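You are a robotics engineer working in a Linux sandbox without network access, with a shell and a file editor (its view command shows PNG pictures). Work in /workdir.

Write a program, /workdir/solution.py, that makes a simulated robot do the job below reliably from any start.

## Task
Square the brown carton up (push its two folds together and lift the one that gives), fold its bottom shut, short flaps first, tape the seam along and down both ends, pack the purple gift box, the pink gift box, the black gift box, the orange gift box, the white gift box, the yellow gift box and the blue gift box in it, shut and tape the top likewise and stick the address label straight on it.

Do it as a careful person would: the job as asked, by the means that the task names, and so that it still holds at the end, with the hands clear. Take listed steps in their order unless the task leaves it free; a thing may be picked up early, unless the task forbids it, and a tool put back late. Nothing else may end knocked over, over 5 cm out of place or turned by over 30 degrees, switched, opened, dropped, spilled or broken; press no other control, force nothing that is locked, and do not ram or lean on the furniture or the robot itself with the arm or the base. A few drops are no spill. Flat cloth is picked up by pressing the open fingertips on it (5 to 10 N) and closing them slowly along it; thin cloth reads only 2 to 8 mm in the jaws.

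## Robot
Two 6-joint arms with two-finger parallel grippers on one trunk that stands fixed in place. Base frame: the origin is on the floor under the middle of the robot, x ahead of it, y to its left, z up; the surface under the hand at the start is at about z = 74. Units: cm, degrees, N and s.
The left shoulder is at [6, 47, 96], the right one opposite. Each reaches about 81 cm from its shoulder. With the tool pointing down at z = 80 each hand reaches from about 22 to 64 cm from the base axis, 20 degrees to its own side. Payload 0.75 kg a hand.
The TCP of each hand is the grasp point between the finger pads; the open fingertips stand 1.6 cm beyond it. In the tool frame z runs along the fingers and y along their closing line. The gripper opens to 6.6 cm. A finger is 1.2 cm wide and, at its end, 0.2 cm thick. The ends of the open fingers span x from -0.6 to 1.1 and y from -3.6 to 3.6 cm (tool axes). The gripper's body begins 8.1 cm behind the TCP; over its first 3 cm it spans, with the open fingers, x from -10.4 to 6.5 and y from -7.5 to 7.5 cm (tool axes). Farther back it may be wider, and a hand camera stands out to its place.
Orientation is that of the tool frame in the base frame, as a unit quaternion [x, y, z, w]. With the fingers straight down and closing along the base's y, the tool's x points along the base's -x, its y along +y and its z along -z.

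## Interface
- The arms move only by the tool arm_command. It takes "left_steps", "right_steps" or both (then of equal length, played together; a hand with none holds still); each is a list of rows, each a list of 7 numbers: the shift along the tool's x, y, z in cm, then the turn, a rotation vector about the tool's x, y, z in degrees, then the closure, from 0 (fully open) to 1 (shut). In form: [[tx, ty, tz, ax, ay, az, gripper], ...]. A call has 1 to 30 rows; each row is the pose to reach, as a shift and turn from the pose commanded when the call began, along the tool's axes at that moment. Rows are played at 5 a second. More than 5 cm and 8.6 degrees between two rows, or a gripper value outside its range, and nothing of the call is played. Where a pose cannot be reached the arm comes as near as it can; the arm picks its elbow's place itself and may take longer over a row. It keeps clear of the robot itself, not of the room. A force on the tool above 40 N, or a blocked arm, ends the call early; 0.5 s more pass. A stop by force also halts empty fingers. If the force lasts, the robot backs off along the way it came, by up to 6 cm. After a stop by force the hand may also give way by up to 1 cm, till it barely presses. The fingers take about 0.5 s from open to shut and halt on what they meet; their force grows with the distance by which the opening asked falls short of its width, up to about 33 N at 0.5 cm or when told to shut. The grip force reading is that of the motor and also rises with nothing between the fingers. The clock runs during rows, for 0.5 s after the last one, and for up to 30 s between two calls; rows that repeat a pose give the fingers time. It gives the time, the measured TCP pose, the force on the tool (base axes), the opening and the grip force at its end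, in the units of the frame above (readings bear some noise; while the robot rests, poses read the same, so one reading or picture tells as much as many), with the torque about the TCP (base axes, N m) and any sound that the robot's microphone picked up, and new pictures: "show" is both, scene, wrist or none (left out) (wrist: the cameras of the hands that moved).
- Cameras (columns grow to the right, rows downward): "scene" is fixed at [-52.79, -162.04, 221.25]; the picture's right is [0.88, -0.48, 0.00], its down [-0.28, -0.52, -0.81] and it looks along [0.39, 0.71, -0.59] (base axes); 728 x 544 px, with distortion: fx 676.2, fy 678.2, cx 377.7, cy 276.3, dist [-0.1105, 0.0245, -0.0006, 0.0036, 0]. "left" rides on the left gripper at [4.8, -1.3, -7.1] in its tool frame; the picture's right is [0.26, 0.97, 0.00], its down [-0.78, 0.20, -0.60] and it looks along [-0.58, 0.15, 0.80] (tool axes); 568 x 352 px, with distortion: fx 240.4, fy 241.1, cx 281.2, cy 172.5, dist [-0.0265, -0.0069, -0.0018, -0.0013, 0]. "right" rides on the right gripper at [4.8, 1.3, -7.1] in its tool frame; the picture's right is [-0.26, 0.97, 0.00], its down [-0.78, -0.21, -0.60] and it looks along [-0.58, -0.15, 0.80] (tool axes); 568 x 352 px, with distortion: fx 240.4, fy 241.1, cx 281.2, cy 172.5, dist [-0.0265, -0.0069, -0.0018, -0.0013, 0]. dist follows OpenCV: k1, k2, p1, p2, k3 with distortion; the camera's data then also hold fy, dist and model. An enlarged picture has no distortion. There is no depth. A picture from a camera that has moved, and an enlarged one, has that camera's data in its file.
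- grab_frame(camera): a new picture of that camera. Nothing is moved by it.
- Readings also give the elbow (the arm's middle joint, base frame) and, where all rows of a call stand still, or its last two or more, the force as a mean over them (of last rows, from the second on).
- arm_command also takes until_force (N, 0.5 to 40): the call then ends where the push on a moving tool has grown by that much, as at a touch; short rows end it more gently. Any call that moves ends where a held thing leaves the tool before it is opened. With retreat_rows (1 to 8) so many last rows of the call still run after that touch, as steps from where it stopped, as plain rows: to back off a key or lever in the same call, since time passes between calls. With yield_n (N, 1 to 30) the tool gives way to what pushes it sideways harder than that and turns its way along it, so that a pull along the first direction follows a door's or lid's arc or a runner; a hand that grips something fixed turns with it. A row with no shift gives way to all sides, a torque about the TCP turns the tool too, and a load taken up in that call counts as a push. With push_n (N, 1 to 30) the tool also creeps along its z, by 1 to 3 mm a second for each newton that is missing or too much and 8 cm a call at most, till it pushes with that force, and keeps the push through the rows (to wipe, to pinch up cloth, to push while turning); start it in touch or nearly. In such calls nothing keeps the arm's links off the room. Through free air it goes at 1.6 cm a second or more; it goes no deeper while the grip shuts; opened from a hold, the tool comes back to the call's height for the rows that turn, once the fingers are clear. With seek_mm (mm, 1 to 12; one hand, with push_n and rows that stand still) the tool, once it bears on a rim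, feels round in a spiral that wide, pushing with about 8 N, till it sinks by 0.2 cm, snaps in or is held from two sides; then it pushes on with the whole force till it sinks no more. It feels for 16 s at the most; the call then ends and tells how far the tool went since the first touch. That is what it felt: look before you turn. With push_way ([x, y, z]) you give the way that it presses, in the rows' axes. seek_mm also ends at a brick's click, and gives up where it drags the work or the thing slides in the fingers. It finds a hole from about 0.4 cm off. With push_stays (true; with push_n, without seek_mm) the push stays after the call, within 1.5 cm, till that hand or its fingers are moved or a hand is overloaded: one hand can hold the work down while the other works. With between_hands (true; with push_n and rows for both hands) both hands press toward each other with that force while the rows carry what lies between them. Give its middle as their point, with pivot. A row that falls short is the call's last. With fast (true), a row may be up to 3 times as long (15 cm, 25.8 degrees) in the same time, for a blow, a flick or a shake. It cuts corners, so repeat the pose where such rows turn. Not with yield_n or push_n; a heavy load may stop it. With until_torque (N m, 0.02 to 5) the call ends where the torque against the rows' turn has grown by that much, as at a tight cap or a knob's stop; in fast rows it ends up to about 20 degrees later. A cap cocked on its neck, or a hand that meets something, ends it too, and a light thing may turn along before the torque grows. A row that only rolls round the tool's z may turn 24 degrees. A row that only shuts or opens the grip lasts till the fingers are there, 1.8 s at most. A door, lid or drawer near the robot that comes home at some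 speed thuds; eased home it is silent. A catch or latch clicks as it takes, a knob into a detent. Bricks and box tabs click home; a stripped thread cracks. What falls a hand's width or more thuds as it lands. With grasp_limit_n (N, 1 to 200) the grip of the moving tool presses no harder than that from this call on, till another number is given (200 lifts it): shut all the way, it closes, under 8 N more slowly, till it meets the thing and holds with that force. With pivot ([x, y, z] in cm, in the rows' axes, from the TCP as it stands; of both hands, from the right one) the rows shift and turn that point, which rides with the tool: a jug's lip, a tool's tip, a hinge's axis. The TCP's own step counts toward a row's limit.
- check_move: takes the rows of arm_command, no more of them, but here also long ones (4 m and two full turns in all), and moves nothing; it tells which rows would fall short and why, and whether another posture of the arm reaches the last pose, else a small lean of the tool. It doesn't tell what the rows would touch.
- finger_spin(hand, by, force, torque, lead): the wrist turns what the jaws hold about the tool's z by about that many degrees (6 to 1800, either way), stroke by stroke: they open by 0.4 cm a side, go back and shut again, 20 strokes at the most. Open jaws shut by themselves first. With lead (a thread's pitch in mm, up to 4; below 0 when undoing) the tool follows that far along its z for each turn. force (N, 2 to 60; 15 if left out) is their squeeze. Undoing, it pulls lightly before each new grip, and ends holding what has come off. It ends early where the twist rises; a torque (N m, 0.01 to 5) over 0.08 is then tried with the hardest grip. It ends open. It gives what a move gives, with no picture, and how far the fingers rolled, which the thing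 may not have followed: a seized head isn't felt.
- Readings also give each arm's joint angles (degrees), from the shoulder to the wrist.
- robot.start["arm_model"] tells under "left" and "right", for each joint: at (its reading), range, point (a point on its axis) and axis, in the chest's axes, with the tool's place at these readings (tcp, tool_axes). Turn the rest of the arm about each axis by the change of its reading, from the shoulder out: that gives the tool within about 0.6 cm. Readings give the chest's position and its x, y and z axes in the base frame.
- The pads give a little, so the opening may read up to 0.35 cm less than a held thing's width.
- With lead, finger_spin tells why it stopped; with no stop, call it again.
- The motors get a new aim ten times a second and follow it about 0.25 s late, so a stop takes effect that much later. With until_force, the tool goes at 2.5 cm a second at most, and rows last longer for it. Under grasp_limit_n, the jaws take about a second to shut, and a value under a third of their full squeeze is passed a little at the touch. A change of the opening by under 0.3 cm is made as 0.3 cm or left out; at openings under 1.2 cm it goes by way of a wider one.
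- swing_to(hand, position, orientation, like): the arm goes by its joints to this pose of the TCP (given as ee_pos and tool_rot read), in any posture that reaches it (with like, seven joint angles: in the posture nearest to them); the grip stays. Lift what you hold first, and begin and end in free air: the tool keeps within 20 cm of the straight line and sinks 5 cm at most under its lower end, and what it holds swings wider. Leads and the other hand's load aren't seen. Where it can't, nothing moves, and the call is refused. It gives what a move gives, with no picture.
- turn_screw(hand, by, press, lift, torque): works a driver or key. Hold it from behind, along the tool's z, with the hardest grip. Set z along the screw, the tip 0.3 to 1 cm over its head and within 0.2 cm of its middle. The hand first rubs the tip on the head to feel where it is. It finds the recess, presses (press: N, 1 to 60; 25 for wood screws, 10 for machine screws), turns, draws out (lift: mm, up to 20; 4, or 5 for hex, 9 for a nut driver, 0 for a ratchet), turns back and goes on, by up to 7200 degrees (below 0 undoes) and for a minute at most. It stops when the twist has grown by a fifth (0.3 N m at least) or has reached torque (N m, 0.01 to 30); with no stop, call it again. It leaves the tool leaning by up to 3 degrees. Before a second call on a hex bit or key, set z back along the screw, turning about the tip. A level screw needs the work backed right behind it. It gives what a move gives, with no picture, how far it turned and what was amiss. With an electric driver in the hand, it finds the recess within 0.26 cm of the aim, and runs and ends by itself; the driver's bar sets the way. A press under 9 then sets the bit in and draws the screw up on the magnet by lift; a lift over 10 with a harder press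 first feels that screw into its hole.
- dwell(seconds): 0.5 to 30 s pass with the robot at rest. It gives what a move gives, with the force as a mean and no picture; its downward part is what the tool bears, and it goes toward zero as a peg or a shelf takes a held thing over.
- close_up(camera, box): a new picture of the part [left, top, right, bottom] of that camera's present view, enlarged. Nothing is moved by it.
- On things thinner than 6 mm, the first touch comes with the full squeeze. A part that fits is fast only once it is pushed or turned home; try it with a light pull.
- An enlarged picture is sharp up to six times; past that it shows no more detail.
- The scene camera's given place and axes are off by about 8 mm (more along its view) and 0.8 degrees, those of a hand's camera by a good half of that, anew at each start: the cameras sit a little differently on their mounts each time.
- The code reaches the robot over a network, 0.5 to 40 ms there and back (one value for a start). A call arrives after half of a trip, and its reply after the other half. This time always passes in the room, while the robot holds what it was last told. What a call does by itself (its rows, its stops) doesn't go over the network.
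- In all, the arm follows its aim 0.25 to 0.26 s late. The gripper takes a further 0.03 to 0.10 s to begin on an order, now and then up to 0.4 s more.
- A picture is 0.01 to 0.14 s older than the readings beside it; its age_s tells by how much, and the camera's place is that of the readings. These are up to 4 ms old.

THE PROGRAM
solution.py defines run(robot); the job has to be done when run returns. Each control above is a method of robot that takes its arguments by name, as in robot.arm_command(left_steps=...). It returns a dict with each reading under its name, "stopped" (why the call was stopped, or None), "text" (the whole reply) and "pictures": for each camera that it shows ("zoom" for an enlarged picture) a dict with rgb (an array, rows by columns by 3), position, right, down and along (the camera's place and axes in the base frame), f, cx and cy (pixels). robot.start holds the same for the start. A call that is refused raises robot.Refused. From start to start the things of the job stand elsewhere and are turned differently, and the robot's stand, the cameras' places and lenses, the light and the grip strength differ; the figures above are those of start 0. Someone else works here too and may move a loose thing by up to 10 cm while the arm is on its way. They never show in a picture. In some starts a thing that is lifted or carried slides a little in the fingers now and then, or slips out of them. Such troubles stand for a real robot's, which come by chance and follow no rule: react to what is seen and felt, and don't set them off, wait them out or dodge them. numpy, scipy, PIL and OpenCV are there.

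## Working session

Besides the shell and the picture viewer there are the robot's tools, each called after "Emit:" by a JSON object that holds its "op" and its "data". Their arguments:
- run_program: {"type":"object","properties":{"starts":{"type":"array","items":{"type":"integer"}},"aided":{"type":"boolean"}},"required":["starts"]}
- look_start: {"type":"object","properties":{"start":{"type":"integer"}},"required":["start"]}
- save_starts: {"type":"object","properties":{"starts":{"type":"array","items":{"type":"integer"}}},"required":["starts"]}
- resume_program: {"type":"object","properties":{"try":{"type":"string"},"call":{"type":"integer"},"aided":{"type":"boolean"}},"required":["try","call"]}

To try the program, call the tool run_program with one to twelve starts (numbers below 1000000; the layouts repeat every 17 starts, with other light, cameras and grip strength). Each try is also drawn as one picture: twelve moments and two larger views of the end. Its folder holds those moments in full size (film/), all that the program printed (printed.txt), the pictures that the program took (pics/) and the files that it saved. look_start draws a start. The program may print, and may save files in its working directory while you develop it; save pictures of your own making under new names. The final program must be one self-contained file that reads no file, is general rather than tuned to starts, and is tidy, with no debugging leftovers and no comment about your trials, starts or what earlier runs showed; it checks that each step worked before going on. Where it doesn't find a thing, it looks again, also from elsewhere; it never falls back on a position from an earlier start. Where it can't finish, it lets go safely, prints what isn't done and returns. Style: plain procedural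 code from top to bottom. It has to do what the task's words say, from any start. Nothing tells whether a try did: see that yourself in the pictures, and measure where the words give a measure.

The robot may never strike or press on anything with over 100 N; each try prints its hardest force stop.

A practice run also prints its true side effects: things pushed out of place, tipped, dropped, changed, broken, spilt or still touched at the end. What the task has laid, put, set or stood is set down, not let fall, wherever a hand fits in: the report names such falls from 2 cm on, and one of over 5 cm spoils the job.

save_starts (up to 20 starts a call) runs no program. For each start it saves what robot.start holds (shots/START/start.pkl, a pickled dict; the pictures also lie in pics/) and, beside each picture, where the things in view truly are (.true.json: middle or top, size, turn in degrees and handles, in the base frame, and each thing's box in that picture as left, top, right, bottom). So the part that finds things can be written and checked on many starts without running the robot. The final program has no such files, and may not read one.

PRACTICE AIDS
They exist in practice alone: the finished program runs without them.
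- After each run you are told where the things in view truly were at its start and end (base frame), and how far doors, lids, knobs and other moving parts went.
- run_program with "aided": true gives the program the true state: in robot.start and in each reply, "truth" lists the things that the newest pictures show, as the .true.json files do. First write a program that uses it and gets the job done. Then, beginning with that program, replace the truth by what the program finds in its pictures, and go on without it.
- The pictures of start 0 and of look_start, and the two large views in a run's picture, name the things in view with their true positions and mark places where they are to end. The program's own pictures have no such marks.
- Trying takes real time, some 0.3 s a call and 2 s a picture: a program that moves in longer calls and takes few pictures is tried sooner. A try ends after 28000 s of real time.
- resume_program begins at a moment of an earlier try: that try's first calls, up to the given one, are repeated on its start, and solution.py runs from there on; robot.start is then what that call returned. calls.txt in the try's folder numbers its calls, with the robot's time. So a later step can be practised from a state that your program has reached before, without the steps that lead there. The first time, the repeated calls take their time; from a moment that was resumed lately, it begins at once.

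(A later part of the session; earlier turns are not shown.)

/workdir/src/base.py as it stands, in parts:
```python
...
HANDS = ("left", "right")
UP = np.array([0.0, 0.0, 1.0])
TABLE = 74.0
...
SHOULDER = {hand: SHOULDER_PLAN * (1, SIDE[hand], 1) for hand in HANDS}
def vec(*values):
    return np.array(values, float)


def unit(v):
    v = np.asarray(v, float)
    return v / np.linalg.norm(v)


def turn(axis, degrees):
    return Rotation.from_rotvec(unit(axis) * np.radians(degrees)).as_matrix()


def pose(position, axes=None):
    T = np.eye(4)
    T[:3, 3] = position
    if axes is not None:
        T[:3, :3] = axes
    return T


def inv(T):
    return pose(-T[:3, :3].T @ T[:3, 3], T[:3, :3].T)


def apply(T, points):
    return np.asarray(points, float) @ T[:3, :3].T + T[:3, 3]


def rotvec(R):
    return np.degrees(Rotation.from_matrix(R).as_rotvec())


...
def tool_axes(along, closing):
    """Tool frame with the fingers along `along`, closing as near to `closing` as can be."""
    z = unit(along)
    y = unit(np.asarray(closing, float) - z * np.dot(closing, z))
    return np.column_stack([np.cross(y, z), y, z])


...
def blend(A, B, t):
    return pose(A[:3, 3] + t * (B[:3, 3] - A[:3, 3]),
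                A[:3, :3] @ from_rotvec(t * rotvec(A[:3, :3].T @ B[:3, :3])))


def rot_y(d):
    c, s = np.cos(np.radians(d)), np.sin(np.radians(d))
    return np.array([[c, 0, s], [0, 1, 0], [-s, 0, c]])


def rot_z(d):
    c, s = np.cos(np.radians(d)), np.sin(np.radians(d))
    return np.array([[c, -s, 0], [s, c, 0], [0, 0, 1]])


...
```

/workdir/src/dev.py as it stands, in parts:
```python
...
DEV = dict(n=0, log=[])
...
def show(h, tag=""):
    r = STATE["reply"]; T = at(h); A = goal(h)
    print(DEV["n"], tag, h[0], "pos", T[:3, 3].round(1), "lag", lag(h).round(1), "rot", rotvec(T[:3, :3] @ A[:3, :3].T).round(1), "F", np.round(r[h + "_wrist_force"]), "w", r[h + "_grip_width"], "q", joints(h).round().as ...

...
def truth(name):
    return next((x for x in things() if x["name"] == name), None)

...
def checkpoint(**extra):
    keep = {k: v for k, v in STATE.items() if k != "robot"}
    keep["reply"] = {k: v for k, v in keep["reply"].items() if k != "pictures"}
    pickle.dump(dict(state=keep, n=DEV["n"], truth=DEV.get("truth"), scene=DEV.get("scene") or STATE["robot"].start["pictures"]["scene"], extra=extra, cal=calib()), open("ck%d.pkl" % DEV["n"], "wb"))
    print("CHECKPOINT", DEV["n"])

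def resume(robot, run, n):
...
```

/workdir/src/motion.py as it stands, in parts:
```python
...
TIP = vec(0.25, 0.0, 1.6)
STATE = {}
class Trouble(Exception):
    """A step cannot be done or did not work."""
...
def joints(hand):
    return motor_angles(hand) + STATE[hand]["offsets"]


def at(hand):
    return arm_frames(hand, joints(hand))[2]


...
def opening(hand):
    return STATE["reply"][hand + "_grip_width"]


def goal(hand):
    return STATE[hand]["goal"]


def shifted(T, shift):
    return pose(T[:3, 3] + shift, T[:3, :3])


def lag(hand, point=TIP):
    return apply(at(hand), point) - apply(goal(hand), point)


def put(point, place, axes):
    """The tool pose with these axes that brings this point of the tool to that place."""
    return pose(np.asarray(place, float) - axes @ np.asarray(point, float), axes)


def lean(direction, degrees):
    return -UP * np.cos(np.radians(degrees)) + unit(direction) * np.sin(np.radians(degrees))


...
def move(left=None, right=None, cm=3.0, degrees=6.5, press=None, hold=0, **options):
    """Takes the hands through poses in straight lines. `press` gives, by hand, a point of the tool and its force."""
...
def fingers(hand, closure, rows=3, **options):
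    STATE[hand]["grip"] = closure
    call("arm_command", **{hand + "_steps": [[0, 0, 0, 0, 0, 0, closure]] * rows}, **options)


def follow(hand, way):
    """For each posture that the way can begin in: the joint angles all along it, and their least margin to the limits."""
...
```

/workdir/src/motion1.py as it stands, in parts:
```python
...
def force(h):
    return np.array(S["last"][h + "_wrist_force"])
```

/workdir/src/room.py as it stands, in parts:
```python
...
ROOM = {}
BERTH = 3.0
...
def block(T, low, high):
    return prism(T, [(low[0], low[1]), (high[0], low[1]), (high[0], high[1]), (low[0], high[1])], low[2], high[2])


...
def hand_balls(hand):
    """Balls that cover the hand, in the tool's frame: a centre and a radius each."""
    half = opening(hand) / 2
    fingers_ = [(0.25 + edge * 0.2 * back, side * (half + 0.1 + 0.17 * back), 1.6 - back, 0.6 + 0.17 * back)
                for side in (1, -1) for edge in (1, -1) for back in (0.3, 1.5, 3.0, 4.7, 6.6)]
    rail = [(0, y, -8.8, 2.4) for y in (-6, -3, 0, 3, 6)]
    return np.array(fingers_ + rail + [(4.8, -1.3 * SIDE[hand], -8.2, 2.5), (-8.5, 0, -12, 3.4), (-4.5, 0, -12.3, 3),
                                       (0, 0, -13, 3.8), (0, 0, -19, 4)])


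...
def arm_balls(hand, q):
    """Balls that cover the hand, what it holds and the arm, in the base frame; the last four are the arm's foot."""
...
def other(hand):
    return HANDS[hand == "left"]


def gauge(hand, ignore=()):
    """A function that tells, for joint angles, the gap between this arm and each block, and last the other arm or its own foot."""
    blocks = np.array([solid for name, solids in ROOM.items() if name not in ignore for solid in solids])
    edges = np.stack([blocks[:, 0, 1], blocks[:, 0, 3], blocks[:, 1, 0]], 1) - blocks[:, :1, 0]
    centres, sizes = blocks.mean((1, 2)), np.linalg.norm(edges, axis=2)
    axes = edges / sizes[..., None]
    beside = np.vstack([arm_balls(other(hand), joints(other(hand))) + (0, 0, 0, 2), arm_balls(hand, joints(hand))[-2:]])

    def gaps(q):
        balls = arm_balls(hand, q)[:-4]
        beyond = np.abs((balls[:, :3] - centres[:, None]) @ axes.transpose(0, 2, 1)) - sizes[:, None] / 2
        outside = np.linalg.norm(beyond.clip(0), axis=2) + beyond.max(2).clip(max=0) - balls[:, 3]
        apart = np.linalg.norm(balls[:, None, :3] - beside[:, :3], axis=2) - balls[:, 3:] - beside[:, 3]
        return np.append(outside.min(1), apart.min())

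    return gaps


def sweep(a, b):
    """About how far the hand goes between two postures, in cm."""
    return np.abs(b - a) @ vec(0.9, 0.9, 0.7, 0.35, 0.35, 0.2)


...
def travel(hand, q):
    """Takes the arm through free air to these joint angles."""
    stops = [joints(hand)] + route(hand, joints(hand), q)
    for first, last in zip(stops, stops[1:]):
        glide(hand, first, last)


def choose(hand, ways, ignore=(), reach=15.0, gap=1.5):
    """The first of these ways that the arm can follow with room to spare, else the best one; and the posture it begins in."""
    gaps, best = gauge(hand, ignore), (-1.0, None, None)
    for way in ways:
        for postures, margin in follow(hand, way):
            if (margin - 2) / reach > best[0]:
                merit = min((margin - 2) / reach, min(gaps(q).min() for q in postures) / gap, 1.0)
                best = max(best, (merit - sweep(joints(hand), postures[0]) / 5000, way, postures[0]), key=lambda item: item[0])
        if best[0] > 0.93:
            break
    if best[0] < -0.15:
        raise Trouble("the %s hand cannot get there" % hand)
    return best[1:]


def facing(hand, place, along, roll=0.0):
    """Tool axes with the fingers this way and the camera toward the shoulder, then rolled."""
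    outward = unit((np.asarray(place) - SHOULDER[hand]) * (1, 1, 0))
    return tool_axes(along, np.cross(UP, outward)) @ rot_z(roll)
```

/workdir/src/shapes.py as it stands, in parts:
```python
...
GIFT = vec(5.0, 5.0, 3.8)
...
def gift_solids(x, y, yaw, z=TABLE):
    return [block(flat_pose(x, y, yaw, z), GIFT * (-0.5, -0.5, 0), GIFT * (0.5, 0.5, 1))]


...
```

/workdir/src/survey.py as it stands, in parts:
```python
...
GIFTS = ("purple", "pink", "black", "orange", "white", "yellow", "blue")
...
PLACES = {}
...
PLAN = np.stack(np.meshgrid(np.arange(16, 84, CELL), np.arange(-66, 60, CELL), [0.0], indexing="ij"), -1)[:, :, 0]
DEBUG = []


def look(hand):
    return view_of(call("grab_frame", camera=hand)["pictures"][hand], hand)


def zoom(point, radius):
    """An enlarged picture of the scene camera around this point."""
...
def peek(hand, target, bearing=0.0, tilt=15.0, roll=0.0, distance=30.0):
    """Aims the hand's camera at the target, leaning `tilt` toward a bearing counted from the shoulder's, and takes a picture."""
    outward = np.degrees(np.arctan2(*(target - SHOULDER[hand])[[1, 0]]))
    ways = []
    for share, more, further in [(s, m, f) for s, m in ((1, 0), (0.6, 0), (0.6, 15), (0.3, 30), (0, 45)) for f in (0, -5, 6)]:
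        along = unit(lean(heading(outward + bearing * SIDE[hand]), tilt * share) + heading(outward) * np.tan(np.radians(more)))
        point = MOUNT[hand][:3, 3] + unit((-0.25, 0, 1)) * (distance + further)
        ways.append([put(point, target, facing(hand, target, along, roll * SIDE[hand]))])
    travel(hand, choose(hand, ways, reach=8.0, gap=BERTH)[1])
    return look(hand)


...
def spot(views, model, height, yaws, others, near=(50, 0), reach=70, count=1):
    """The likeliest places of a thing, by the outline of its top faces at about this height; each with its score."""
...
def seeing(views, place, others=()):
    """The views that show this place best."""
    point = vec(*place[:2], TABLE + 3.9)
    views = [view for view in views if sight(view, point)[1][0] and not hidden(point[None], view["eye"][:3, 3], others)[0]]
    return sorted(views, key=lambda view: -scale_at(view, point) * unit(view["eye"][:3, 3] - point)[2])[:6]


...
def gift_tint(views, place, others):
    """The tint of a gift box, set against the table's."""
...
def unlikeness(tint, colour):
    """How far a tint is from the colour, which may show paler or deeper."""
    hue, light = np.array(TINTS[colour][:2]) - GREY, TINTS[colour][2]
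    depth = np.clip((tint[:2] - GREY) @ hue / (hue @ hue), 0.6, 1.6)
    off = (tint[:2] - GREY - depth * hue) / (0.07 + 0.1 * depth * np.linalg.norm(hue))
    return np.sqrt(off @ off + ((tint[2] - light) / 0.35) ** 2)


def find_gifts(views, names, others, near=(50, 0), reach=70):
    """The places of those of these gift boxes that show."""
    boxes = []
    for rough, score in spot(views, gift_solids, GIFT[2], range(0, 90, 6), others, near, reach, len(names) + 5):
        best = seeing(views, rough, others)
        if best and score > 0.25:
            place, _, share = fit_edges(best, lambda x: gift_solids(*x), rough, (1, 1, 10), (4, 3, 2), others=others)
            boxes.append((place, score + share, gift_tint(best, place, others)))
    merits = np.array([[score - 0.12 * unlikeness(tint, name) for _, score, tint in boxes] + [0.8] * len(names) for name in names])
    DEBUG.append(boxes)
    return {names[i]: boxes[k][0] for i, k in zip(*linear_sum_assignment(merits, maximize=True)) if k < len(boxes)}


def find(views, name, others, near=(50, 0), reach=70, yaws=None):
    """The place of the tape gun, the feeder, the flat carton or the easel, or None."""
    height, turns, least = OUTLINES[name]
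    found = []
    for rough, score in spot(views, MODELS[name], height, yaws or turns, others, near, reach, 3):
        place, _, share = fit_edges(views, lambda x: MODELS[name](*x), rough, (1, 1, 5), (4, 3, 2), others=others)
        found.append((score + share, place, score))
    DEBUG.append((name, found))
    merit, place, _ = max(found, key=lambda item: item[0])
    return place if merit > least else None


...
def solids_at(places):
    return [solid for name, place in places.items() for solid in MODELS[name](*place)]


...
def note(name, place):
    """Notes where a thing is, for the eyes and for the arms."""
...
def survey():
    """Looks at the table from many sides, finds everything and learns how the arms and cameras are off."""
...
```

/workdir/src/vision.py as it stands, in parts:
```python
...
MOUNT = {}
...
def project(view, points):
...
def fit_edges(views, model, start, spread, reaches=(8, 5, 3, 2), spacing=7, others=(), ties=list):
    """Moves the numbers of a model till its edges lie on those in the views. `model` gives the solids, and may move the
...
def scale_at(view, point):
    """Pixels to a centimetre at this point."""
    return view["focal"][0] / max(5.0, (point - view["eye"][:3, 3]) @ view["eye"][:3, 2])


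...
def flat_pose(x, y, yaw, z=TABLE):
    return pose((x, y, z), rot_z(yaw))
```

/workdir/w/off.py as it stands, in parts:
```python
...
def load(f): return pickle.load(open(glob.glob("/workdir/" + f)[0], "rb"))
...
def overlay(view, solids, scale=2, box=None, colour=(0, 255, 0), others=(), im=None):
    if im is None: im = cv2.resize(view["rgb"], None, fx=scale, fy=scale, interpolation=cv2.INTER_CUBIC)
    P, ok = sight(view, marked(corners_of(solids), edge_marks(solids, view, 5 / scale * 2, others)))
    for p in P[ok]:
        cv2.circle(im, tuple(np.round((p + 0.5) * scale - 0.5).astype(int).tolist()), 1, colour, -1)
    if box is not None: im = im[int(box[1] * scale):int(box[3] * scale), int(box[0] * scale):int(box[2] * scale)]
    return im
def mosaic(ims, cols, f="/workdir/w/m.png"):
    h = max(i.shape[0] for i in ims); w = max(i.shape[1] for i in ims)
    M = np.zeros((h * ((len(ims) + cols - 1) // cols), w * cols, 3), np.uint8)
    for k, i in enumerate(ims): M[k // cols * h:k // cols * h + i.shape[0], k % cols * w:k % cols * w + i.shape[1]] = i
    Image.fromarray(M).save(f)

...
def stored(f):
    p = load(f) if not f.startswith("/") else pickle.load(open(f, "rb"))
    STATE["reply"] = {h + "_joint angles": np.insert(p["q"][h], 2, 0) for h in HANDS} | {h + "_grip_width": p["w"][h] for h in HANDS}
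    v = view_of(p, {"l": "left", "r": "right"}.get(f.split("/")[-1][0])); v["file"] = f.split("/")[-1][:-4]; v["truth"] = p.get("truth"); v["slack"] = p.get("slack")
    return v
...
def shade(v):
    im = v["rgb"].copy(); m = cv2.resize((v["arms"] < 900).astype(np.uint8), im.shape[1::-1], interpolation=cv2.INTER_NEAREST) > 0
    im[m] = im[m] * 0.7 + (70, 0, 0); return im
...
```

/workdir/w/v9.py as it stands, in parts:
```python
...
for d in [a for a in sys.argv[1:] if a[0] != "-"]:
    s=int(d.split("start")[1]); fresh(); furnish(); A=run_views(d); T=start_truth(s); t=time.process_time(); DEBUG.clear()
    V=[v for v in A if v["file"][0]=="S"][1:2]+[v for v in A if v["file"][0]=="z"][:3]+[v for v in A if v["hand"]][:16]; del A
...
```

Emit:
{"op": "run_program", "data": {"starts": [4,13,15], "aided": true}}

```text
start 4: the program ran to its end; ended at 53 s after 43 calls; force stops 0; side effects: none; picture: runs/074_start4/film.png
truly, at the start (base frame, cm): brown carton middle [49.7, 2.5, 74.2], turned -90.0 degrees; purple gift box middle [34.4, 19.1, 75.9], turned -100.0 degrees; brown carton inside top [45.2, 2.5, 82.8], turned -90.0 degrees; pink gift box middle [53.7, 35.1, 75.9], turned -176.0 degrees; black gift box middle [50.8, 21.8, 75.9], turned -122.0 degrees; orange gift box middle [42.2, 23.1, 75.9], turned -117.0 degrees; white gift box middle [42.0, -54.1, 75.9], turned 75.0 degrees; yellow gift box middle [56.1, -57.3, 75.9], turned -148.0 degrees; blue gift box middle [68.8, -55.2, 75.9], turned 67.0 degrees; address label middle [61.2, 26.0, 81.5], turned -90.0 degrees; brown carton back bottom flap middle [40.3, -14.5, 75.2], turned to 0.0 degrees (shut 90.0, open 0.0); brown carton back wall middle [49.7, -14.5, 75.2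], turned to 178.0 degrees (shut 90.0, open 0.0); brown carton left bottom flap middle [40.7, 6.0, 74.9], turned to 0.0 degrees (shut 90.0, open 0.0); brown carton front bottom flap middle [40.3, 2.5, 74.2], turned to 0.0 degrees (shut 90.0, open 0.0); brown carton left wall middle [49.7, 6.0, 74.9], turned to 2.0 degrees (shut 90.0, open 0.0); brown carton back top flap middle [59.1, -14.5, 75.2], turned to 0.0 degrees (shut 90.0, open 0.0)
truly, at the end (base frame, cm): brown carton middle [49.7, 2.5, 74.2], turned -90.0 degrees; purple gift box middle [34.4, 19.1, 75.9], turned -100.0 degrees; brown carton inside top [45.2, 2.5, 82.8], turned -90.0 degrees; pink gift box middle [53.7, 35.1, 75.9], turned -176.0 degrees; black gift box middle [50.8, 21.8, 75.9], turned -122.0 degrees; orange gift box middle [42.2, 23.1, 75.9], turned -117.0 degrees; white gift box middle [42.0, -54.1, 75.9], turned 75.0 degrees; yellow gift box middle [56.1, -57.3, 75.9], turned -148.0 degrees; blue gift box middle [68.8, -55.2, 75.9], turned 67.0 degrees; address label middle [61.2, 26.0, 81.5], turned -90.0 degrees; brown carton back bottom flap middle [40.3, -14.5, 75.2], turned to 0.0 degrees (shut 90.0, open 0.0); brown carton back wall middle [49.7, -14.5, 75.2], turned to 178.0 degrees (shut 90.0, open 0.0); brown carton left bottom flap middle [40.7, 6.0, 74.9], turned to 0.0 degrees (shut 90.0, open 0.0); brown carton front bottom flap middle [40.3, 2.5, 74.2], turned to 0.0 degrees (shut 90.0, open 0.0); brown carton left wall middle [49.7, 6.0, 74.9], turned to 2.0 degrees (shut 90.0, open 0.0); brown carton back top flap middle [59.1, -14.5, 75.2], turned to 0.0 degrees (shut 90.0, open 0.0)
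truly, parts that move: brown carton back bottom flap turns from 90 (shut) to 0 (open) degrees: 0 at the start, 0 to 0 on the way, 0 at the end; brown carton back wall turns from 90 (shut) to 0 (open) degrees: 178 at the start, 178 to 178 on the way, 178 at the end; brown carton left bottom flap turns from 90 (shut) to 0 (open) degrees: 0 at the start, 0 to 0 on the way, 0 at the end; brown carton front bottom flap turns from 90 (shut) to 0 (open) degrees: 0 at the start, 0 to 0 on the way, 0 at the end; brown carton left wall turns from 90 (shut) to 0 (open) degrees: 2 at the start, 2 to 2 on the way, 2 at the end; brown carton back top flap turns from 90 (shut) to 0 (open) degrees: 0 at the start, 0 to 0 on the way, 0 at the end; brown carton left top flap turns from 90 (shut) to 0 (open) degrees: 0 at the start, 0 to 0 on the way, 0 at the end; brown carton right bottom flap turns from 90 (shut) to 0 (open) degrees: -0 at the start, -0 to -0 on the way, -0 at the end
   vs truth: pur -0.0 0.1 1; pin -0.1 0.1 -0; bla -0.1 0.1 0; ora -0.0 0.1 -0; whi 0.1 -0.1 1; yel 0.0 -0.1 0; blu 0.1 -0.1 0; car 0.0 0.1 0
CHECKPOINT 43

start 13: the program ran to its end; ended at 53 s after 43 calls; force stops 0; side effects: none; picture: runs/074_start13/film.png
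truly, at the start (base frame, cm): brown carton middle [35.3, 12.4, 74.2], turned -95.0 degrees; purple gift box middle [32.6, 39.8, 75.9], turned -39.0 degrees; brown carton inside top [30.8, 12.8, 82.8], turned -95.0 degrees; pink gift box middle [49.6, 48.6, 75.9], turned 112.0 degrees; black gift box middle [41.4, 31.1, 75.9], turned -146.0 degrees; orange gift box middle [26.4, 31.0, 75.9], turned -63.0 degrees; white gift box middle [37.0, -37.5, 75.9], turned 162.0 degrees; yellow gift box middle [53.9, -1.4, 75.9], turned -42.0 degrees; blue gift box middle [61.2, -40.1, 75.9], turned -97.0 degrees; address label middle [54.3, 33.0, 81.5], turned -81.0 degrees; brown carton back wall middle [33.9, -4.5, 75.2], turned to 178.0 degrees (shut 90.0, open 0.0); brown carton back top flap middle [43.3, -5.3, 75.2], turned to 0.0 degrees (shut 90.0, open 0.0); brown carton back bottom flap middle [24.6, -3.7, 75.2], turned to 0.0 degrees (shut 90.0, open 0.0); label feeder middle [56.8, 33.4, 77.7], turned -81.0 degrees; brown carton left wall middle [35.6, 15.9, 74.9], turned to 2.0 degrees (shut 90.0, open 0.0); red tape gun middle [39.9, -24.3, 76.9], turned -6.0 degrees
truly, at the end (base frame, cm): purple gift box middle [32.6, 39.8, 75.9], turned -39.0 degrees; brown carton inside top [30.8, 12.8, 82.8], turned -95.0 degrees; pink gift box middle [49.6, 48.6, 75.9], turned 112.0 degrees; black gift box middle [41.4, 31.1, 75.9], turned -146.0 degrees; orange gift box middle [26.4, 31.0, 75.9], turned -63.0 degrees; white gift box middle [37.0, -37.5, 75.9], turned 162.0 degrees; yellow gift box middle [53.9, -1.4, 75.9], turned -42.0 degrees; blue gift box middle [61.2, -40.1, 75.9], turned -97.0 degrees; address label middle [54.3, 33.0, 81.5], turned -81.0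 degrees; brown carton back wall middle [33.9, -4.5, 75.2], turned to 178.0 degrees (shut 90.0, open 0.0); brown carton back top flap middle [43.3, -5.3, 75.2], turned to 0.0 degrees (shut 90.0, open 0.0); brown carton back bottom flap middle [24.6, -3.7, 75.2], turned to 0.0 degrees (shut 90.0, open 0.0); label feeder middle [56.8, 33.4, 77.7], turned -81.0 degrees; brown carton left wall middle [35.6, 15.9, 74.9], turned to 2.0 degrees (shut 90.0, open 0.0); red tape gun middle [39.9, -24.3, 76.9], turned -6.0 degrees; brown carton left top flap middle [44.5, 15.2, 74.9], turned to 0.0 degrees (shut 90.0, open 0.0)
truly, parts that move: brown carton back wall turns from 90 (shut) to 0 (open) degrees: 178 at the start, 178 to 178 on the way, 178 at the end; brown carton back top flap turns from 90 (shut) to 0 (open) degrees: 0 at the start, 0 to 0 on the way, 0 at the end; brown carton back bottom flap turns from 90 (shut) to 0 (open) degrees: 0 at the start, 0 to 0 on the way, 0 at the end; brown carton left wall turns from 90 (shut) to 0 (open) degrees: 2 at the start, 2 to 2 on the way, 2 at the end; brown carton left bottom flap turns from 90 (shut) to 0 (open) degrees: 0 at the start, 0 to 0 on the way, 0 at the end; brown carton front top flap turns from 90 (shut) to 0 (open) degrees: 0 at the start, 0 to 0 on the way, 0 at the end; brown carton front bottom flap turns from 90 (shut) to 0 (open) degrees: 0 at the start, 0 to 0 on the way, 0 at the end; brown carton left top flap turns from 90 (shut) to 0 (open) degrees: 0 at the start, 0 to 0 on the way, 0 at the end
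   vs truth: fee 0.2 0.2 1; gun 0.1 0.1 -0; pur 0.0 0.1 0; pin 0.1 0.1 0; bla 0.0 0.2 0; ora 0.0 0.1 -0; whi 0.2 0.0 0; yel 0.1 0.1 -0; blu 0.2 0.1 0
CHECKPOINT 43

start 15: the program ran to its end; ended at 54 s after 43 calls; force stops 0; side effects: none; picture: runs/074_start15/film.png
truly, at the start (base frame, cm): purple gift box middle [44.2, 43.7, 75.9], turned 147.0 degrees; brown carton inside top [36.7, 9.8, 82.8], turned -62.0 degrees; pink gift box middle [31.4, 39.9, 75.9], turned -76.0 degrees; black gift box middle [35.4, 30.9, 75.9], turned 38.0 degrees; orange gift box middle [43.5, 31.7, 75.9], turned -176.0 degrees; white gift box middle [56.0, -49.5, 75.9], turned 161.0 degrees; yellow gift box middle [36.6, -50.0, 75.9], turned 69.0 degrees; blue gift box middle [75.6, -32.7, 75.9], turned -15.0 degrees; address label middle [61.0, 25.5, 81.5], turned -52.0 degrees; brown carton left bottom flap middle [31.1, 10.8, 74.9], turned to 0.0 degrees (shut 90.0, open 0.0); brown carton left wall middle [39.0, 14.9, 74.9], turned to 2.0 degrees (shut 90.0, open 0.0); brown carton front bottom flap middle [32.3, 7.5, 74.2], turned to 0.0 degrees (shut 90.0, open 0.0); brown carton left top flap middle [47.0, 19.1, 74.9], turned to 0.0 degrees (shut 90.0, open 0.0); brown carton back bottom flap middle [40.2, -7.6, 75.2], turned to 0.0 degrees (shut 90.0, open 0.0); brown carton front top flap middle [49.0, 16.2, 74.2], turned to 0.0 degrees (shut 90.0, open 0.0); brown carton right bottom flap middle [42.2, -10.5, 74.5], turned to -0.0 degrees (shut 90.0, open 0.0)
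truly, at the end (base frame, cm): brown carton middle [40.7, 11.8, 74.2], turned -62.0 degrees; purple gift box middle [44.2, 43.7, 75.9], turned 147.0 degrees; brown carton inside top [36.7, 9.8, 82.8], turned -62.0 degrees; pink gift box middle [31.4, 39.9, 75.9], turned -76.0 degrees; black gift box middle [35.4, 30.9, 75.9], turned 38.0 degrees; orange gift box middle [43.5, 31.7, 75.9], turned -176.0 degrees; white gift box middle [56.0, -49.5, 75.9], turned 161.0 degrees; yellow gift box middle [36.6, -50.0, 75.9], turned 69.0 degrees; blue gift box middle [75.6, -32.7, 75.9], turned -15.0 degrees; address label middle [61.0, 25.5, 81.5], turned -52.0 degrees; brown carton left bottom flap middle [31.1, 10.8, 74.9], turned to 0.0 degrees (shut 90.0, open 0.0); brown carton left wall middle [39.0, 14.9, 74.9], turned to 2.0 degrees (shut 90.0, open 0.0); brown carton front bottom flap middle [32.3, 7.5, 74.2], turned to 0.0 degrees (shut 90.0, open 0.0); brown carton left top flap middle [47.0, 19.1, 74.9], turned to 0.0 degrees (shut 90.0, open 0.0); brown carton back bottom flap middle [40.2, -7.6, 75.2], turned to 0.0 degrees (shut 90.0, open 0.0); brown carton front top flap middle [49.0, 16.2, 74.2], turned to 0.0 degrees (shut 90.0, open 0.0)
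truly, parts that move: brown carton left bottom flap turns from 90 (shut) to 0 (open) degrees: 0 at the start, 0 to 0 on the way, 0 at the end; brown carton left wall turns from 90 (shut) to 0 (open) degrees: 2 at the start, 2 to 2 on the way, 2 at the end; brown carton front bottom flap turns from 90 (shut) to 0 (open) degrees: 0 at the start, 0 to 0 on the way, 0 at the end; brown carton left top flap turns from 90 (shut) to 0 (open) degrees: 0 at the start, 0 to 0 on the way, 0 at the end; brown carton back bottom flap turns from 90 (shut) to 0 (open) degrees: 0 at the start, 0 to 0 on the way, 0 at the end; brown carton front top flap turns from 90 (shut) to 0 (open) degrees: 0 at the start, 0 to 0 on the way, 0 at the end; brown carton right bottom flap turns from 90 (shut) to 0 (open) degrees: -0 at the start, -0 to -0 on the way, -0 at the end; brown carton back wall turns from 90 (shut) to 0 (open) degrees: 178 at the start, 178 to 178 on the way, 178 at the end
   vs truth: pur 0.5 0.2 0; pin 0.5 0.2 0; bla 0.4 0.1 -1; ora 0.5 0.1 0; whi 0.4 -0.0 0; yel 0.5 -0.1 0; blu 0.4 -0.0 0; car 0.4 -0.0 -1
CHECKPOINT 43
```

```bash
cd /workdir; grep -l "resume(robot, 1[0-9]\|o=o" w/e[5-9].py; cat w/e7.py | head -30; grep -v '^ *$' runs/021_start14/printed.txt | cut -c1-200 | head -24; cat w/e36.py | head -20
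```

```text
w/e6.py
w/e7.py
w/e8.py
w/e9.py

def run(robot):
    begin(robot)
    o, u, v = flat_frame()
    P = lambda a, b, c: o + a * u + b * v + c * UP
    L = lambda a, b, c: put(TIP, P(a, b, c), tool_axes(lean(-u, 25), v))
    def R(b, c, tilt=42, a=-15):
        return put((0.25, -3.3, 1.6), P(a, b, c), tool_axes(lean(v, tilt), v))
    swing("left", L(-2, 1, 8)); swing("right", R(-15.8, 8)); S["grip"] = {"left": 0.0, "right": 0}
    move(left=L(-2, 1, 2.5), right=R(-15.8, 2))
    move(left=L(-2, 1, -0.4), right=R(-15.8, -0.5), cm=0.5); show("left"); show("right")
    z = at("right")[2, 3] - S["goal"]["right"][2, 3] - 0.5
    move(right=R(-15.8, z + 0.6), cm=0.5); show("right")
    checkpoint(o=o, u=u, v=v, z=z)
    move(right=R(-12.3, z + 0.6), cm=0.5); show("right"); snap("right", "b"); angles()
    checkpoint(o=o, u=u, v=v, z=z)
    def arc(a):
        r = 6.8
        return R(-5.05 - r * np.cos(np.radians(a)), z + 0.9 + r * np.sin(np.radians(a)), max(42 - 0.3 * a, 15))
    for a0 in (0, 20, 40, 60):
        move(right=[arc(a) for a in range(a0 + 4, a0 + 21, 4)]); show("right"); angles(P(-12, -5, 3), 18)
        checkpoint(o=o, u=u, v=v, z=z)
    move(right=sh("right", UP * 4)); move(right=sh("right", UP * 4 - v * 6)); angles(P(-12, -5, 3), 18)
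    note(robot.dwell(seconds=10)); angles(P(-12, -5, 3), 18)
    checkpoint(o=o, u=u, v=v, z=z)
    quiet()
17  r pos [ 46.5 -21.7  76.7] off [ 1.04 -2.89 -0.26] rot [-1.9  0.  -0.9] F [-8.0, -24.0, 8.2] w 6.62 q [28 38 92 12 45 20]
17  l pos [45.6 18.1 76. ] off [0.73 0.67 0.58] rot [-0.2 -0.6  0.8] F [-4.2, 13.5, 16.5] w 0.0 q [27 39 98 42 37 85]
18  r pos [ 46.6 -19.6  84.9] off [ 1.17 -2.29  0.22] rot [-1.7 -0.9 -0.7] F [-1.7, -16.1, 2.6] w 6.59 q [29 30 89 14 54 22]
18  l pos [45.7 18.3 76. ] off [0.86 0.85 0.58] rot [-0.2 -0.6  0.9] F [-4.2, 12.5, 12.8] w 0.0 q [26 39 98 42 37 85]
    19 C ([46.8, 4.6, 74.3], -89.0, 0); bW 149; i ([42.4, 4.4, 82.9], -89.0, None); lB 0; lW 30; rB 0; rT 0; rW 30
CHECKPOINT 19
20  r pos [ 46.2 -13.5  92.2] off [ 0.74 -0.82  0.95] rot [-0.  -1.7 -0.4] F [1.3, -5.0, 2.2] w 6.59 q [32 26 83 24 58 21]
20  l pos [45.7 18.3 76. ] off [0.86 0.84 0.58] rot [-0.2 -0.6  0.9] F [-3.6, 9.4, 13.8] w 0.0 q [26 39 98 42 37 85]
    21 C ([46.8, 4.4, 74.3], -89.0, 1); bB 0; bW 116; i ([42.3, 4.2, 83.0], -89.0, None); lB 0; lW 63; rB 0; rW 63
CHECKPOINT 21
22  r pos [46.1 -5.7 94.2] off [ 0.71 -0.73  0.46] rot [-0.1 -0.9 -0.5] F [-5.4, -8.8, 2.7] w 6.59 q [37 32 74 33 56 22]
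22  l pos [45.8 18.2 76. ] off [0.89 0.8  0.58] rot [-0.3 -0.6  1.1] F [-6.0, 11.4, 14.7] w 0.0 q [27 39 98 42 37 85]
    23 C ([46.8, 0.8, 74.5], -89.0, 2); bB 0; bW 75; i ([42.3, 0.5, 83.2], -89.0, None); lB 0; lT 0; lW 104; rW 104
CHECKPOINT 23
24  r pos [46.7 -2.9 92.7] off [ 1.41 -1.87 -0.5 ] rot [-1.9 -1.  -0.5] F [-5.2, -20.6, 3.3] w 6.59 q [38 36 69 36 54 21]
24  l pos [45.8 18.3 76. ] off [0.89 0.82 0.58] rot [-0.3 -0.6  1.2] F [-5.9, 15.3, 13.2] w 0.0 q [26 39 98 42 37 85]
    25 C ([46.1, -3.9, 77.0], -89.0, 7); bB 0; bW 45; i ([42.7, -4.3, 86.1], -89.0, None); lB 0; lT 0; lW 135; rW 135
CHECKPOINT 25
26  r pos [50.6 -2.5 91.5] off [ 5.29 -5.2  -0.2 ] rot [-2.1 -3.4 -3.7] F [1.0, -30.3, 4.7] w 6.62 q [36 41 66 42 49 16]
26  l pos [45.8 18.3 76. ] off [0.9  0.84 0.58] rot [-0.5 -0.4  1.4] F [-7.3, 15.1, 12.9] w 0.0 q [26 39 98 43 37 85]
    27 C ([48.6, -2.3, 75.8], -84.0, 8); bT 0; bW 45; i ([44.4, -3.9, 84.5], -84.0, None); lB 0; lT 0; lW 135; rW 135
CHECKPOINT 27
    30 C ([44.8, -1.5, 74.2], -93.0, 0); bT 0; bW 90; i ([40.3, -1.3, 82.8], -93.0, None); lB 0; lT 0; lW 90; rW 90
    32 C ([44.8, -1.5, 74.2], -93.0, 0); bT 0; bW 94; i ([40.3, -1.3, 82.8], -93.0, None); lB 0; lT 0; lW 85; rW 85

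def trial(robot):
    resume(robot, 59, 193)
    move(left=shifted(goal("left"), 10 * UP))
    C0 = pose((36, -3.7, 87.6), rot_z(-52)); C1 = pose((41, -4, 82.9), rot_z(-90) @ rot_x(-90))
    tip_over(C0, C1, rho0=60)
    swing("right", home("right")); snap("scene")
    checkpoint()
    c = truth("brown carton")
    if c: C1 = pose((*c["centre"][:2], 82.9), rot_z(c["yaw"]) @ rot_x(-90))
    stand_up(C1, pose((37, -4, 79.23), rot_z(-50)), 5.2, "left"); angles(C1[:3, 3])
    checkpoint()
```

```bash
cd /workdir; python3 - <<'E'
s = open("/workdir/src/room.py").read()
a, b = s.index("def gauge"), s.index("def sweep")
s = s[:a] + '''def ruler(blocks):
    """A function that tells the gaps between each of these blocks and some balls."""
    blocks = np.array(blocks)
    edges = np.stack([blocks[:, 0, 1], blocks[:, 0, 3], blocks[:, 1, 0]], 1) - blocks[:, :1, 0]
    centres, sizes = blocks.mean((1, 2)), np.linalg.norm(edges, axis=2)
    axes = (edges / sizes[..., None]).transpose(0, 2, 1)

    def gaps(balls):
        beyond = np.abs((balls[:, :3] - centres[:, None]) @ axes) - sizes[:, None] / 2
        return np.linalg.norm(beyond.clip(0), axis=2) + beyond.max(2).clip(max=0) - balls[:, 3]

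    return gaps


def blocks_but(ignore):
    return [solid for name, solids in ROOM.items() if name not in ignore for solid in solids]


def gauge(hand, ignore=()):
    """A function that tells, for joint angles, the gap between this arm and each block, and last the other arm or its own foot."""
    outside, beside = ruler(blocks_but(ignore)), arm_balls(hand, joints(hand))[-2:]
    if other(hand) not in ignore:
        beside = np.vstack([beside, arm_balls(other(hand), joints(other(hand))) + (0, 0, 0, 1)])

    def gaps(q):
        balls = arm_balls(hand, q)[:-4]
        apart = np.linalg.norm(balls[:, None, :3] - beside[:, :3], axis=2) - balls[:, 3:] - beside[:, 3]
        return np.append(outside(balls).min(1), apart.min())

    return gaps


''' + s[b:]
a, b = s.index("def choose"), s.index("def facing")
s = s[:a] + '''def rate(hand, ways, ignore=(), reach=12.0, gap=1.5):
    """Of these ways, the first that the arm can follow with room to spare, else the best one: its merit (1 at best,
    below 0 if it cannot be followed), its number, the way itself and the posture that it begins in."""
    gaps, best = gauge(hand, ignore), (-9.0, None, None, None)
    for number, way in enumerate(ways):
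        for postures, margin in follow(hand, way):
            if margin / reach > best[0]:
                merit = min(margin / reach, min(gaps(q).min() for q in postures) / gap, 1.0)
                best = max(best, (merit - sweep(joints(hand), postures[0]) / 5000, number, way, postures[0]), key=lambda item: item[0])
        if best[0] > 0.93:
            break
    return best


def choose(hand, ways, ignore=(), reach=12.0, gap=1.5):
    merit, _, way, q = rate(hand, ways, ignore, reach, gap)
    if merit < -0.3:
        raise Trouble("the %s hand cannot get there" % hand)
    return way, q


def set_out(hand, ways, ignore=(), reach=12.0, gap=1.5):
    """Chooses one of the ways and takes the arm to its first pose."""
    way, q = choose(hand, ways, ignore, reach, gap)
    travel(hand, q)
    return way


''' + s[b:]
s = s.replace('''    half = opening(hand) / 2
    fingers_ = [(0.25 + edge * 0.2 * back, side * (half + 0.1 + 0.17 * back), 1.6 - back, 0.6 + 0.17 * back)
                for side in (1, -1) for edge in (1, -1) for back in (0.3, 1.5, 3.0, 4.7, 6.6)]''',
'''    half = STATE[hand].get("span", opening(hand)) / 2
    fingers_ = [(0.25 + edge * (0.25 + 0.18 * back), side * (half + 0.1 + 0.17 * back), 1.6 - back, 0.3 + 0.19 * back)
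                for side in (1, -1) for edge in (1, -1) for back in (0.25, 1.2, 2.3, 3.6, 5.0, 6.6)]''')
open("/workdir/src/room.py", "w").write(s)

s = open("/workdir/src/survey.py").read()
s = s.replace("    travel(hand, choose(hand, ways, reach=8.0, gap=BERTH)[1])\n", "    set_out(hand, ways, reach=8.0, gap=BERTH)\n")
s = s.replace("    DEBUG.append(boxes)\n", "").replace("    DEBUG.append((name, found))\n", "").replace("\nDEBUG = []", "")
open("/workdir/src/survey.py", "w").write(s)
s = open("/workdir/w/v9.py").read().replace("DEBUG.clear()", "DEBUG=[]"); open("/workdir/w/v9.py", "w").write(s)
E
cat > src/gifts.py <<'E'


# ---------------------------------------------------------------- gift boxes

def lying_about(but=()):
    """The solids of the things on the table, which may hide something."""
    return solids_at({name: place for name, place in PLACES.items() if name not in but}) + ROOM["stand"]


def find_again(hand, name, views):
    """Finds a thing where it was or near there; failing that it looks from elsewhere. Tells how far it has moved."""
    was = PLACES[name]
    for reach, style in ((2.0, None), (13, None), (13, (0, 10, 0)), (25, (70, 30, 60)), (70, (-70, 30, -60))):
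        if style:
            views = views + [peek(hand, vec(*was[:2], TABLE + 2), *style, distance=33), zoom(vec(*was[:2], TABLE), reach + 5)]
        if name in GIFTS:
            near = [gift for gift in GIFTS if gift in PLACES and np.hypot(*(PLACES[gift] - was)[:2]) < reach + 3]
            found = find_gifts(views, near, lying_about(but=near), was, reach)
        else:
            found = {name: find(views, name, lying_about(but=[name]), was, reach)}
        if found.get(name) is not None:
            for thing, place in found.items():
                note(thing, place)
            return np.hypot(*(PLACES[name] - was)[:2])
    raise Trouble("the %s is not to be found" % title(name))


def title(name):
    return name + " gift box" if name in GIFTS else dict(gun="tape gun", feeder="label feeder").get(name, name)


def gift_grip(slope, quarter, twist=0.0, side=0.0):
    """The tool's pose on a gift box, in the box's frame; the hand leans by `slope` to the side of its camera."""
    return put((0.25, 0, 0.8), (0, 0, GIFT[2] - 1.2), rot_z(90 * quarter + twist) @ turn((1, 0, 0), side) @ rot_y(180 + slope))


def from_above(T, height):
    return [shifted(T, height * UP), T]


def grasp_ways(name, slope):
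    B = flat_pose(*PLACES[name])
    return [from_above(B @ gift_grip(slope, quarter, twist, side), 7)
            for twist, side in ((0, 0), (14, 0), (-14, 0), (0, 10), (0, -10), (14, 10), (-14, -10), (14, -10), (-14, 10)) for quarter in range(4)]


def held_gift(hand, expected):
    """The pose of the gift box in the tool's frame, as the hand's camera shows it; None if the hand holds none."""
    if not 3.2 < opening(hand) < 5.6:
        return None
    T, view = at(hand), look(hand)
    held = lambda x: pose((x[0], 0, x[1])) @ expected @ pose((0, 0, 0), turn(expected[1, :3], x[2]))
    numbers, _, share = fit_edges([view], lambda x: [block(T @ held(x), GIFT * (-0.5, -0.5, 0), GIFT * (0.5, 0.5, 1))],
                                  (0, 0, 0), (0.6, 0.5, 6), (20, 12, 7, 4, 3))
    return held(numbers) if share > 0.25 else expected


def take_gift(hand, name, slope):
    """Picks the gift box up, and gives its pose in the tool's frame."""
    for attempt in range(6):
        fingers(hand, 0.0)
        set_out(hand, grasp_ways(name, slope), [name], gap=0.8)
        if find_again(hand, name, [look(hand)]) > 2.0:
            continue
        way = min(grasp_ways(name, slope), key=lambda way: np.linalg.norm(rotvec(goal(hand)[:3, :3].T @ way[0][:3, :3])))
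        B = flat_pose(*PLACES[name])
        if move(**{hand: [shifted(way[1], 3 * UP), way[1]]}, cm=1.5) and lag(hand)[2] < 0.9:
            fingers(hand, 1.0, 5, grasp_limit_n=GIFT_SQUEEZE)
            if 3.2 < opening(hand) < 5.6:
                quarter = round(np.degrees(np.arctan2(-(inv(B) @ way[1])[0, 1], (inv(B) @ way[1])[1, 1])) / 90)
                K = inv(gift_grip(slope, quarter))
                STATE[hand]["held"] = np.array([(*apply(K, (x, y, z)), 1.2) for x in (-1.5, 1.5) for y in (-1.5, 1.5) for z in (1.1, 2.7)])
                move(**{hand: shifted(way[1], 7 * UP)})
                K = held_gift(hand, K)
                if K is not None:
                    del PLACES[name], ROOM[name]
                    return K
        let_go(hand, 0.0)
    raise Trouble("could not pick up the %s" % title(name))


def let_go(hand, closure, rise=8.0):
    fingers(hand, closure)
    STATE[hand].update(held=np.zeros((0, 4)), load=None)
    move(**{hand: shifted(goal(hand), rise * UP)}, cm=2.0)


def set_gift(hand, K, B, rise, ignore=()):
    """Sets the held gift box down at this pose, whichever side comes first. Tells if it was still in the hand."""
    sides = [B @ pose((0, 0, 0), rot_z(90 * quarter)) for quarter in range(4)]
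    merit, number, way, q = rate(hand, [from_above(shifted(side @ inv(K), 1.0 * UP), rise) for side in sides], ignore, gap=0.8)
    if merit < -0.8:
        raise Trouble("the %s hand cannot set the gift box down" % hand)
    travel(hand, q)
    K = held_gift(hand, K)
    if K is not None:
        T = sides[number] @ inv(K)
        move(**{hand: [shifted(T, rise * UP), shifted(T, 1.5 * UP)]})
        T = shifted(T, -lag(hand) * (1, 1, 0))
        move(**{hand: shifted(T, -0.35 * UP)}, cm=0.6)
    let_go(hand, 0.1, rise)
    return K is not None


def free_spots(hand, name, busy):
    """Places on the table that are free and handy for this hand, the nearest first."""
    spots = PLAN[::8, ::8].reshape(-1, 3) + TABLE * UP
    room = ruler(blocks_but((name, "table")) + busy)(np.column_stack([spots + 6 * UP, np.full(len(spots), 3.0)])).min(0)
    out = np.linalg.norm((spots - SHOULDER[hand])[:, :2], axis=1)
    good = (room > 4.5) & (spots[:, 0] > STATE["edge"] + 5) & (out > 26) & (out < 56) & (np.abs(spots[:, 1]) < 53)
    cost = np.linalg.norm(spots[:, :2] - PLACES[name][:2], axis=1) + 3 * np.maximum(out - 46, 0) - 3 * np.minimum(room, 7)
    return spots[good][np.argsort(cost[good])]


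def move_aside(name, busy):
    """Puts a gift box on a free and handy place, off these blocks."""
    hand = HANDS[int(PLACES[name][1] < -0.8)]
    fingers(hand, 0.0)
    slope = max(SLOPES, key=lambda slope: min(rate(hand, grasp_ways(name, slope), [name], gap=0.8)[0], 0.6) - abs(slope) / 500)
    places = [vec(*spot_[:2], np.degrees(np.arctan2(*(spot_ - SHOULDER[hand])[[1, 0]]))) for spot_ in free_spots(hand, name, busy)[:30]]
    merit, number = rate(hand, [from_above(flat_pose(*place) @ gift_grip(slope, quarter), 7) for place in places for quarter in range(4)], [name])[:2]
    if merit < 0:
        raise Trouble("there is no room for the %s" % title(name))
    set_gift(hand, take_gift(hand, name, slope), flat_pose(*places[number // 4]), 7)
    note(name, places[number // 4])
    find_again(hand, name, [look(hand)])
E
sed -i 's/^def lying_about/GIFT_SQUEEZE = 12\nSLOPES = (0, -15, 15, -30, 30, -42, -52)\n\n\ndef lying_about/' src/gifts.py
echo "src/base.py src/motion.py src/room.py src/vision.py src/shapes.py src/survey.py src/gifts.py" > parts.txt
cat > w/e43.py <<'E'

def trial(robot):
    resume(robot, 74, 43)
    F = flat_pose(*PLACES["carton"])
    busy = [block(F, (-26, -10, 0), (0, 10, 5)), block(flat_pose(40, -4, 0), (-17, -17, 0), (17, 17, 5))]
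    for n in ("black", "orange", "blue"):
        move_aside(n, busy); print(n, PLACES[n], truth(n + " gift box"), DEV["n"])
    checkpoint()
    h = "left"; P = flat_pose(*PLACES["feeder"])
    def way(pitch, slant, flip):
        T = P @ put(TIP, (0, -8.3 + 1.5, 7.5), tool_axes(rot_z(slant) @ lean((0, 1, 0), 90 - pitch), flip * UP))
        back = shifted(T, -5 * unit(T[:3, 2] * (1, 1, 0)))
        return [shifted(back, 6 * UP), back, T, shifted(T, -11 * P[:3, 1] + 2 * UP)]
    fingers(h, 0.6)
    W = set_out(h, [way(p, s, f) for p in (20, 30) for s in (0, -30, 30) for f in (1, -1)], ["feeder"]); print(W[0], joints(h))
    move(left=W[1]); look(h); move(left=W[2], cm=1); look(h); zoom(P[:3, 3] - 8 * P[:3, 1] + 7 * UP, 12)
    checkpoint(W=W)
    fingers(h, 1, 5, grasp_limit_n=200); show(h); look(h)
    for t in (0.3, 0.6, 1.0):
        move(left=blend(W[2], W[3], t), cm=1); show(h); look(h); zoom(at(h)[:3, 3], 12); print(truth("address label"))
    move(left=shifted(W[3], 12 * UP)); look(h); zoom(at(h)[:3, 3], 12); print(truth("address label"))
    checkpoint()
E
./mk.sh w/e43.py
```

```text
1319 /workdir/solution.py
```

Emit:
{"op": "resume_program", "data": {"try": "074_start4", "call": 43, "aided": true}}

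```text
start 4: the program ran to its end; ended at 63 s after 13 calls; force stops 0; side effects: none; picture: runs/075_start4/film.png
truly, at the start (base frame, cm): brown carton middle [49.7, 2.5, 74.2], turned -90.0 degrees; purple gift box middle [34.4, 19.1, 75.9], turned -100.0 degrees; brown carton inside top [45.2, 2.5, 82.8], turned -90.0 degrees; pink gift box middle [53.7, 35.1, 75.9], turned -176.0 degrees; black gift box middle [50.8, 21.8, 75.9], turned -122.0 degrees; orange gift box middle [42.2, 23.1, 75.9], turned -117.0 degrees; white gift box middle [42.0, -54.1, 75.9], turned 75.0 degrees; yellow gift box middle [56.1, -57.3, 75.9], turned -148.0 degrees; blue gift box middle [68.8, -55.2, 75.9], turned 67.0 degrees; address label middle [61.2, 26.0, 81.5], turned -90.0 degrees; brown carton back bottom flap middle [40.3, -14.5, 75.2], turned to 0.0 degrees (shut 90.0, open 0.0); brown carton back wall middle [49.7, -14.5, 75.2], turned to 178.0 degrees (shut 90.0, open 0.0); brown carton left bottom flap middle [40.7, 6.0, 74.9], turned to 0.0 degrees (shut 90.0, open 0.0); brown carton front bottom flap middle [40.3, 2.5, 74.2], turned to 0.0 degrees (shut 90.0, open 0.0); brown carton left wall middle [49.7, 6.0, 74.9], turned to 2.0 degrees (shut 90.0, open 0.0); brown carton back top flap middle [59.1, -14.5, 75.2], turned to 0.0 degrees (shut 90.0, open 0.0)
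truly, at the end (base frame, cm): brown carton middle [49.7, 2.5, 74.2], turned -90.0 degrees; purple gift box middle [34.4, 19.1, 75.9], turned -100.0 degrees; brown carton inside top [45.2, 2.5, 82.8], turned -90.0 degrees; pink gift box middle [53.7, 35.1, 75.9], turned -176.0 degrees; black gift box middle [50.8, 21.8, 75.9], turned -122.0 degrees; orange gift box middle [42.2, 23.1, 75.9], turned -117.0 degrees; white gift box middle [42.0, -54.1, 75.9], turned 75.0 degrees; yellow gift box middle [56.1, -57.3, 75.9], turned -148.0 degrees; blue gift box middle [68.8, -55.2, 75.9], turned 67.0 degrees; address label middle [61.2, 26.0, 81.5], turned -90.0 degrees; brown carton back bottom flap middle [40.3, -14.5, 75.2], turned to 0.0 degrees (shut 90.0, open 0.0); brown carton back wall middle [49.7, -14.5, 75.2], turned to 178.0 degrees (shut 90.0, open 0.0); label feeder middle [63.8, 26.0, 77.7], turned -90.0 degrees; brown carton back top flap middle [59.1, -14.5, 75.2], turned to 0.0 degrees (shut 90.0, open 0.0); red tape gun middle [50.5, -37.6, 76.9], turned 2.0 degrees; brown carton front bottom flap middle [40.3, 2.5, 74.2], turned to 0.0 degrees (shut 90.0, open 0.0)
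truly, parts that move: brown carton back bottom flap turns from 90 (shut) to 0 (open) degrees: 0 at the start, 0 to 0 on the way, 0 at the end; brown carton back wall turns from 90 (shut) to 0 (open) degrees: 178 at the start, 178 to 178 on the way, 178 at the end; brown carton left bottom flap turns from 90 (shut) to 0 (open) degrees: 0 at the start, 0 to 0 on the way, 0 at the end; brown carton front bottom flap turns from 90 (shut) to 0 (open) degrees: 0 at the start, 0 to 0 on the way, 0 at the end; brown carton left wall turns from 90 (shut) to 0 (open) degrees: 2 at the start, 2 to 2 on the way, 2 at the end; brown carton back top flap turns from 90 (shut) to 0 (open) degrees: 0 at the start, 0 to 0 on the way, 0 at the end; brown carton left top flap turns from 90 (shut) to 0 (open) degrees: 0 at the start, 0 to 0 on the way, 0 at the end
TROUBLE 56 the black gift box is not to be found
```

```bash
cd /workdir; cat >> w/off.py <<'E'
def recall(f):
    """A saved view with the calibration and room that were in force."""
    f = glob.glob("/workdir/runs/" + f + ".pkl")[0]; c = pickle.load(open(f, "rb"))["cal"]
    for d, k in ((MOUNT, "mount"), (SHOULDER, "shoulder"), (PLACES, "places"), (ROOM, "room")): d.clear(); d.update(c[k])
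    for h in HANDS: STATE[h].update(offsets=c["offsets"][h], held=c["held"][h])
    return stored(f)
def crop(im, v, point, cm, size=300):
    p = project(v, point)[0] * im.shape[0] / v["rgb"].shape[0]; r = cm * scale_at(v, point) * im.shape[0] / v["rgb"].shape[0]
    return cv2.warpAffine(im, np.array([[size / 2 / r, 0, size / 2 - p[0] * size / 2 / r], [0, size / 2 / r, size / 2 - p[1] * size / 2 / r]]), (size, size))
E
ls runs/075_start4/*.png | tr '\n' ' '; cat > w/v14.py <<'E'
exec(open("/workdir/w/off.py").read())
ims=[]
for f in sorted(glob.glob("/workdir/runs/075_*/l0*.pkl"))[:2]:
    v=recall("075_*/"+f[-8:-4]); was=PLACES["black"]; others=lying_about(but=["black"])
    for rough,score in spot([v],gift_solids,3.8,range(0,90,6),others,was,2,1):
        place,_,share=fit_edges([v],lambda x: gift_solids(*x),rough,(1,1,10),(4,3,2),others=others); t=gift_tint([v],place,others)
        print(was,rough,score,place,share,t,unlikeness(t,"black"),len(seeing([v],rough,others)))
    ims.append(overlay(dict(v,rgb=shade(v)),solids_at(PLACES),1.2))
mosaic(ims,2)
E
python3 w/v14.py
```

```text
runs/075_start4/film.png runs/075_start4/l047.png runs/075_start4/l049.png runs/075_start4/l052.png runs/075_start4/l055.png runs/075_start4/z050.png runs/075_start4/z053.png runs/075_start4/z056.png [41.44 31.25 34.17] [42.25 30.75 84.  ] 0.30564311146736145 [42.38 30.73 90.  ] 0.11688311688311688 [-0.   -0.    0.05] 4.948892558992446 1
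[41.44 31.25 34.17] [41.5 31.   6. ] 0.34415850043296814 [41.53 30.98  3.65] 0.1956521739130435 [-0.   -0.01  0.07] 5.0463339836547485 1
```

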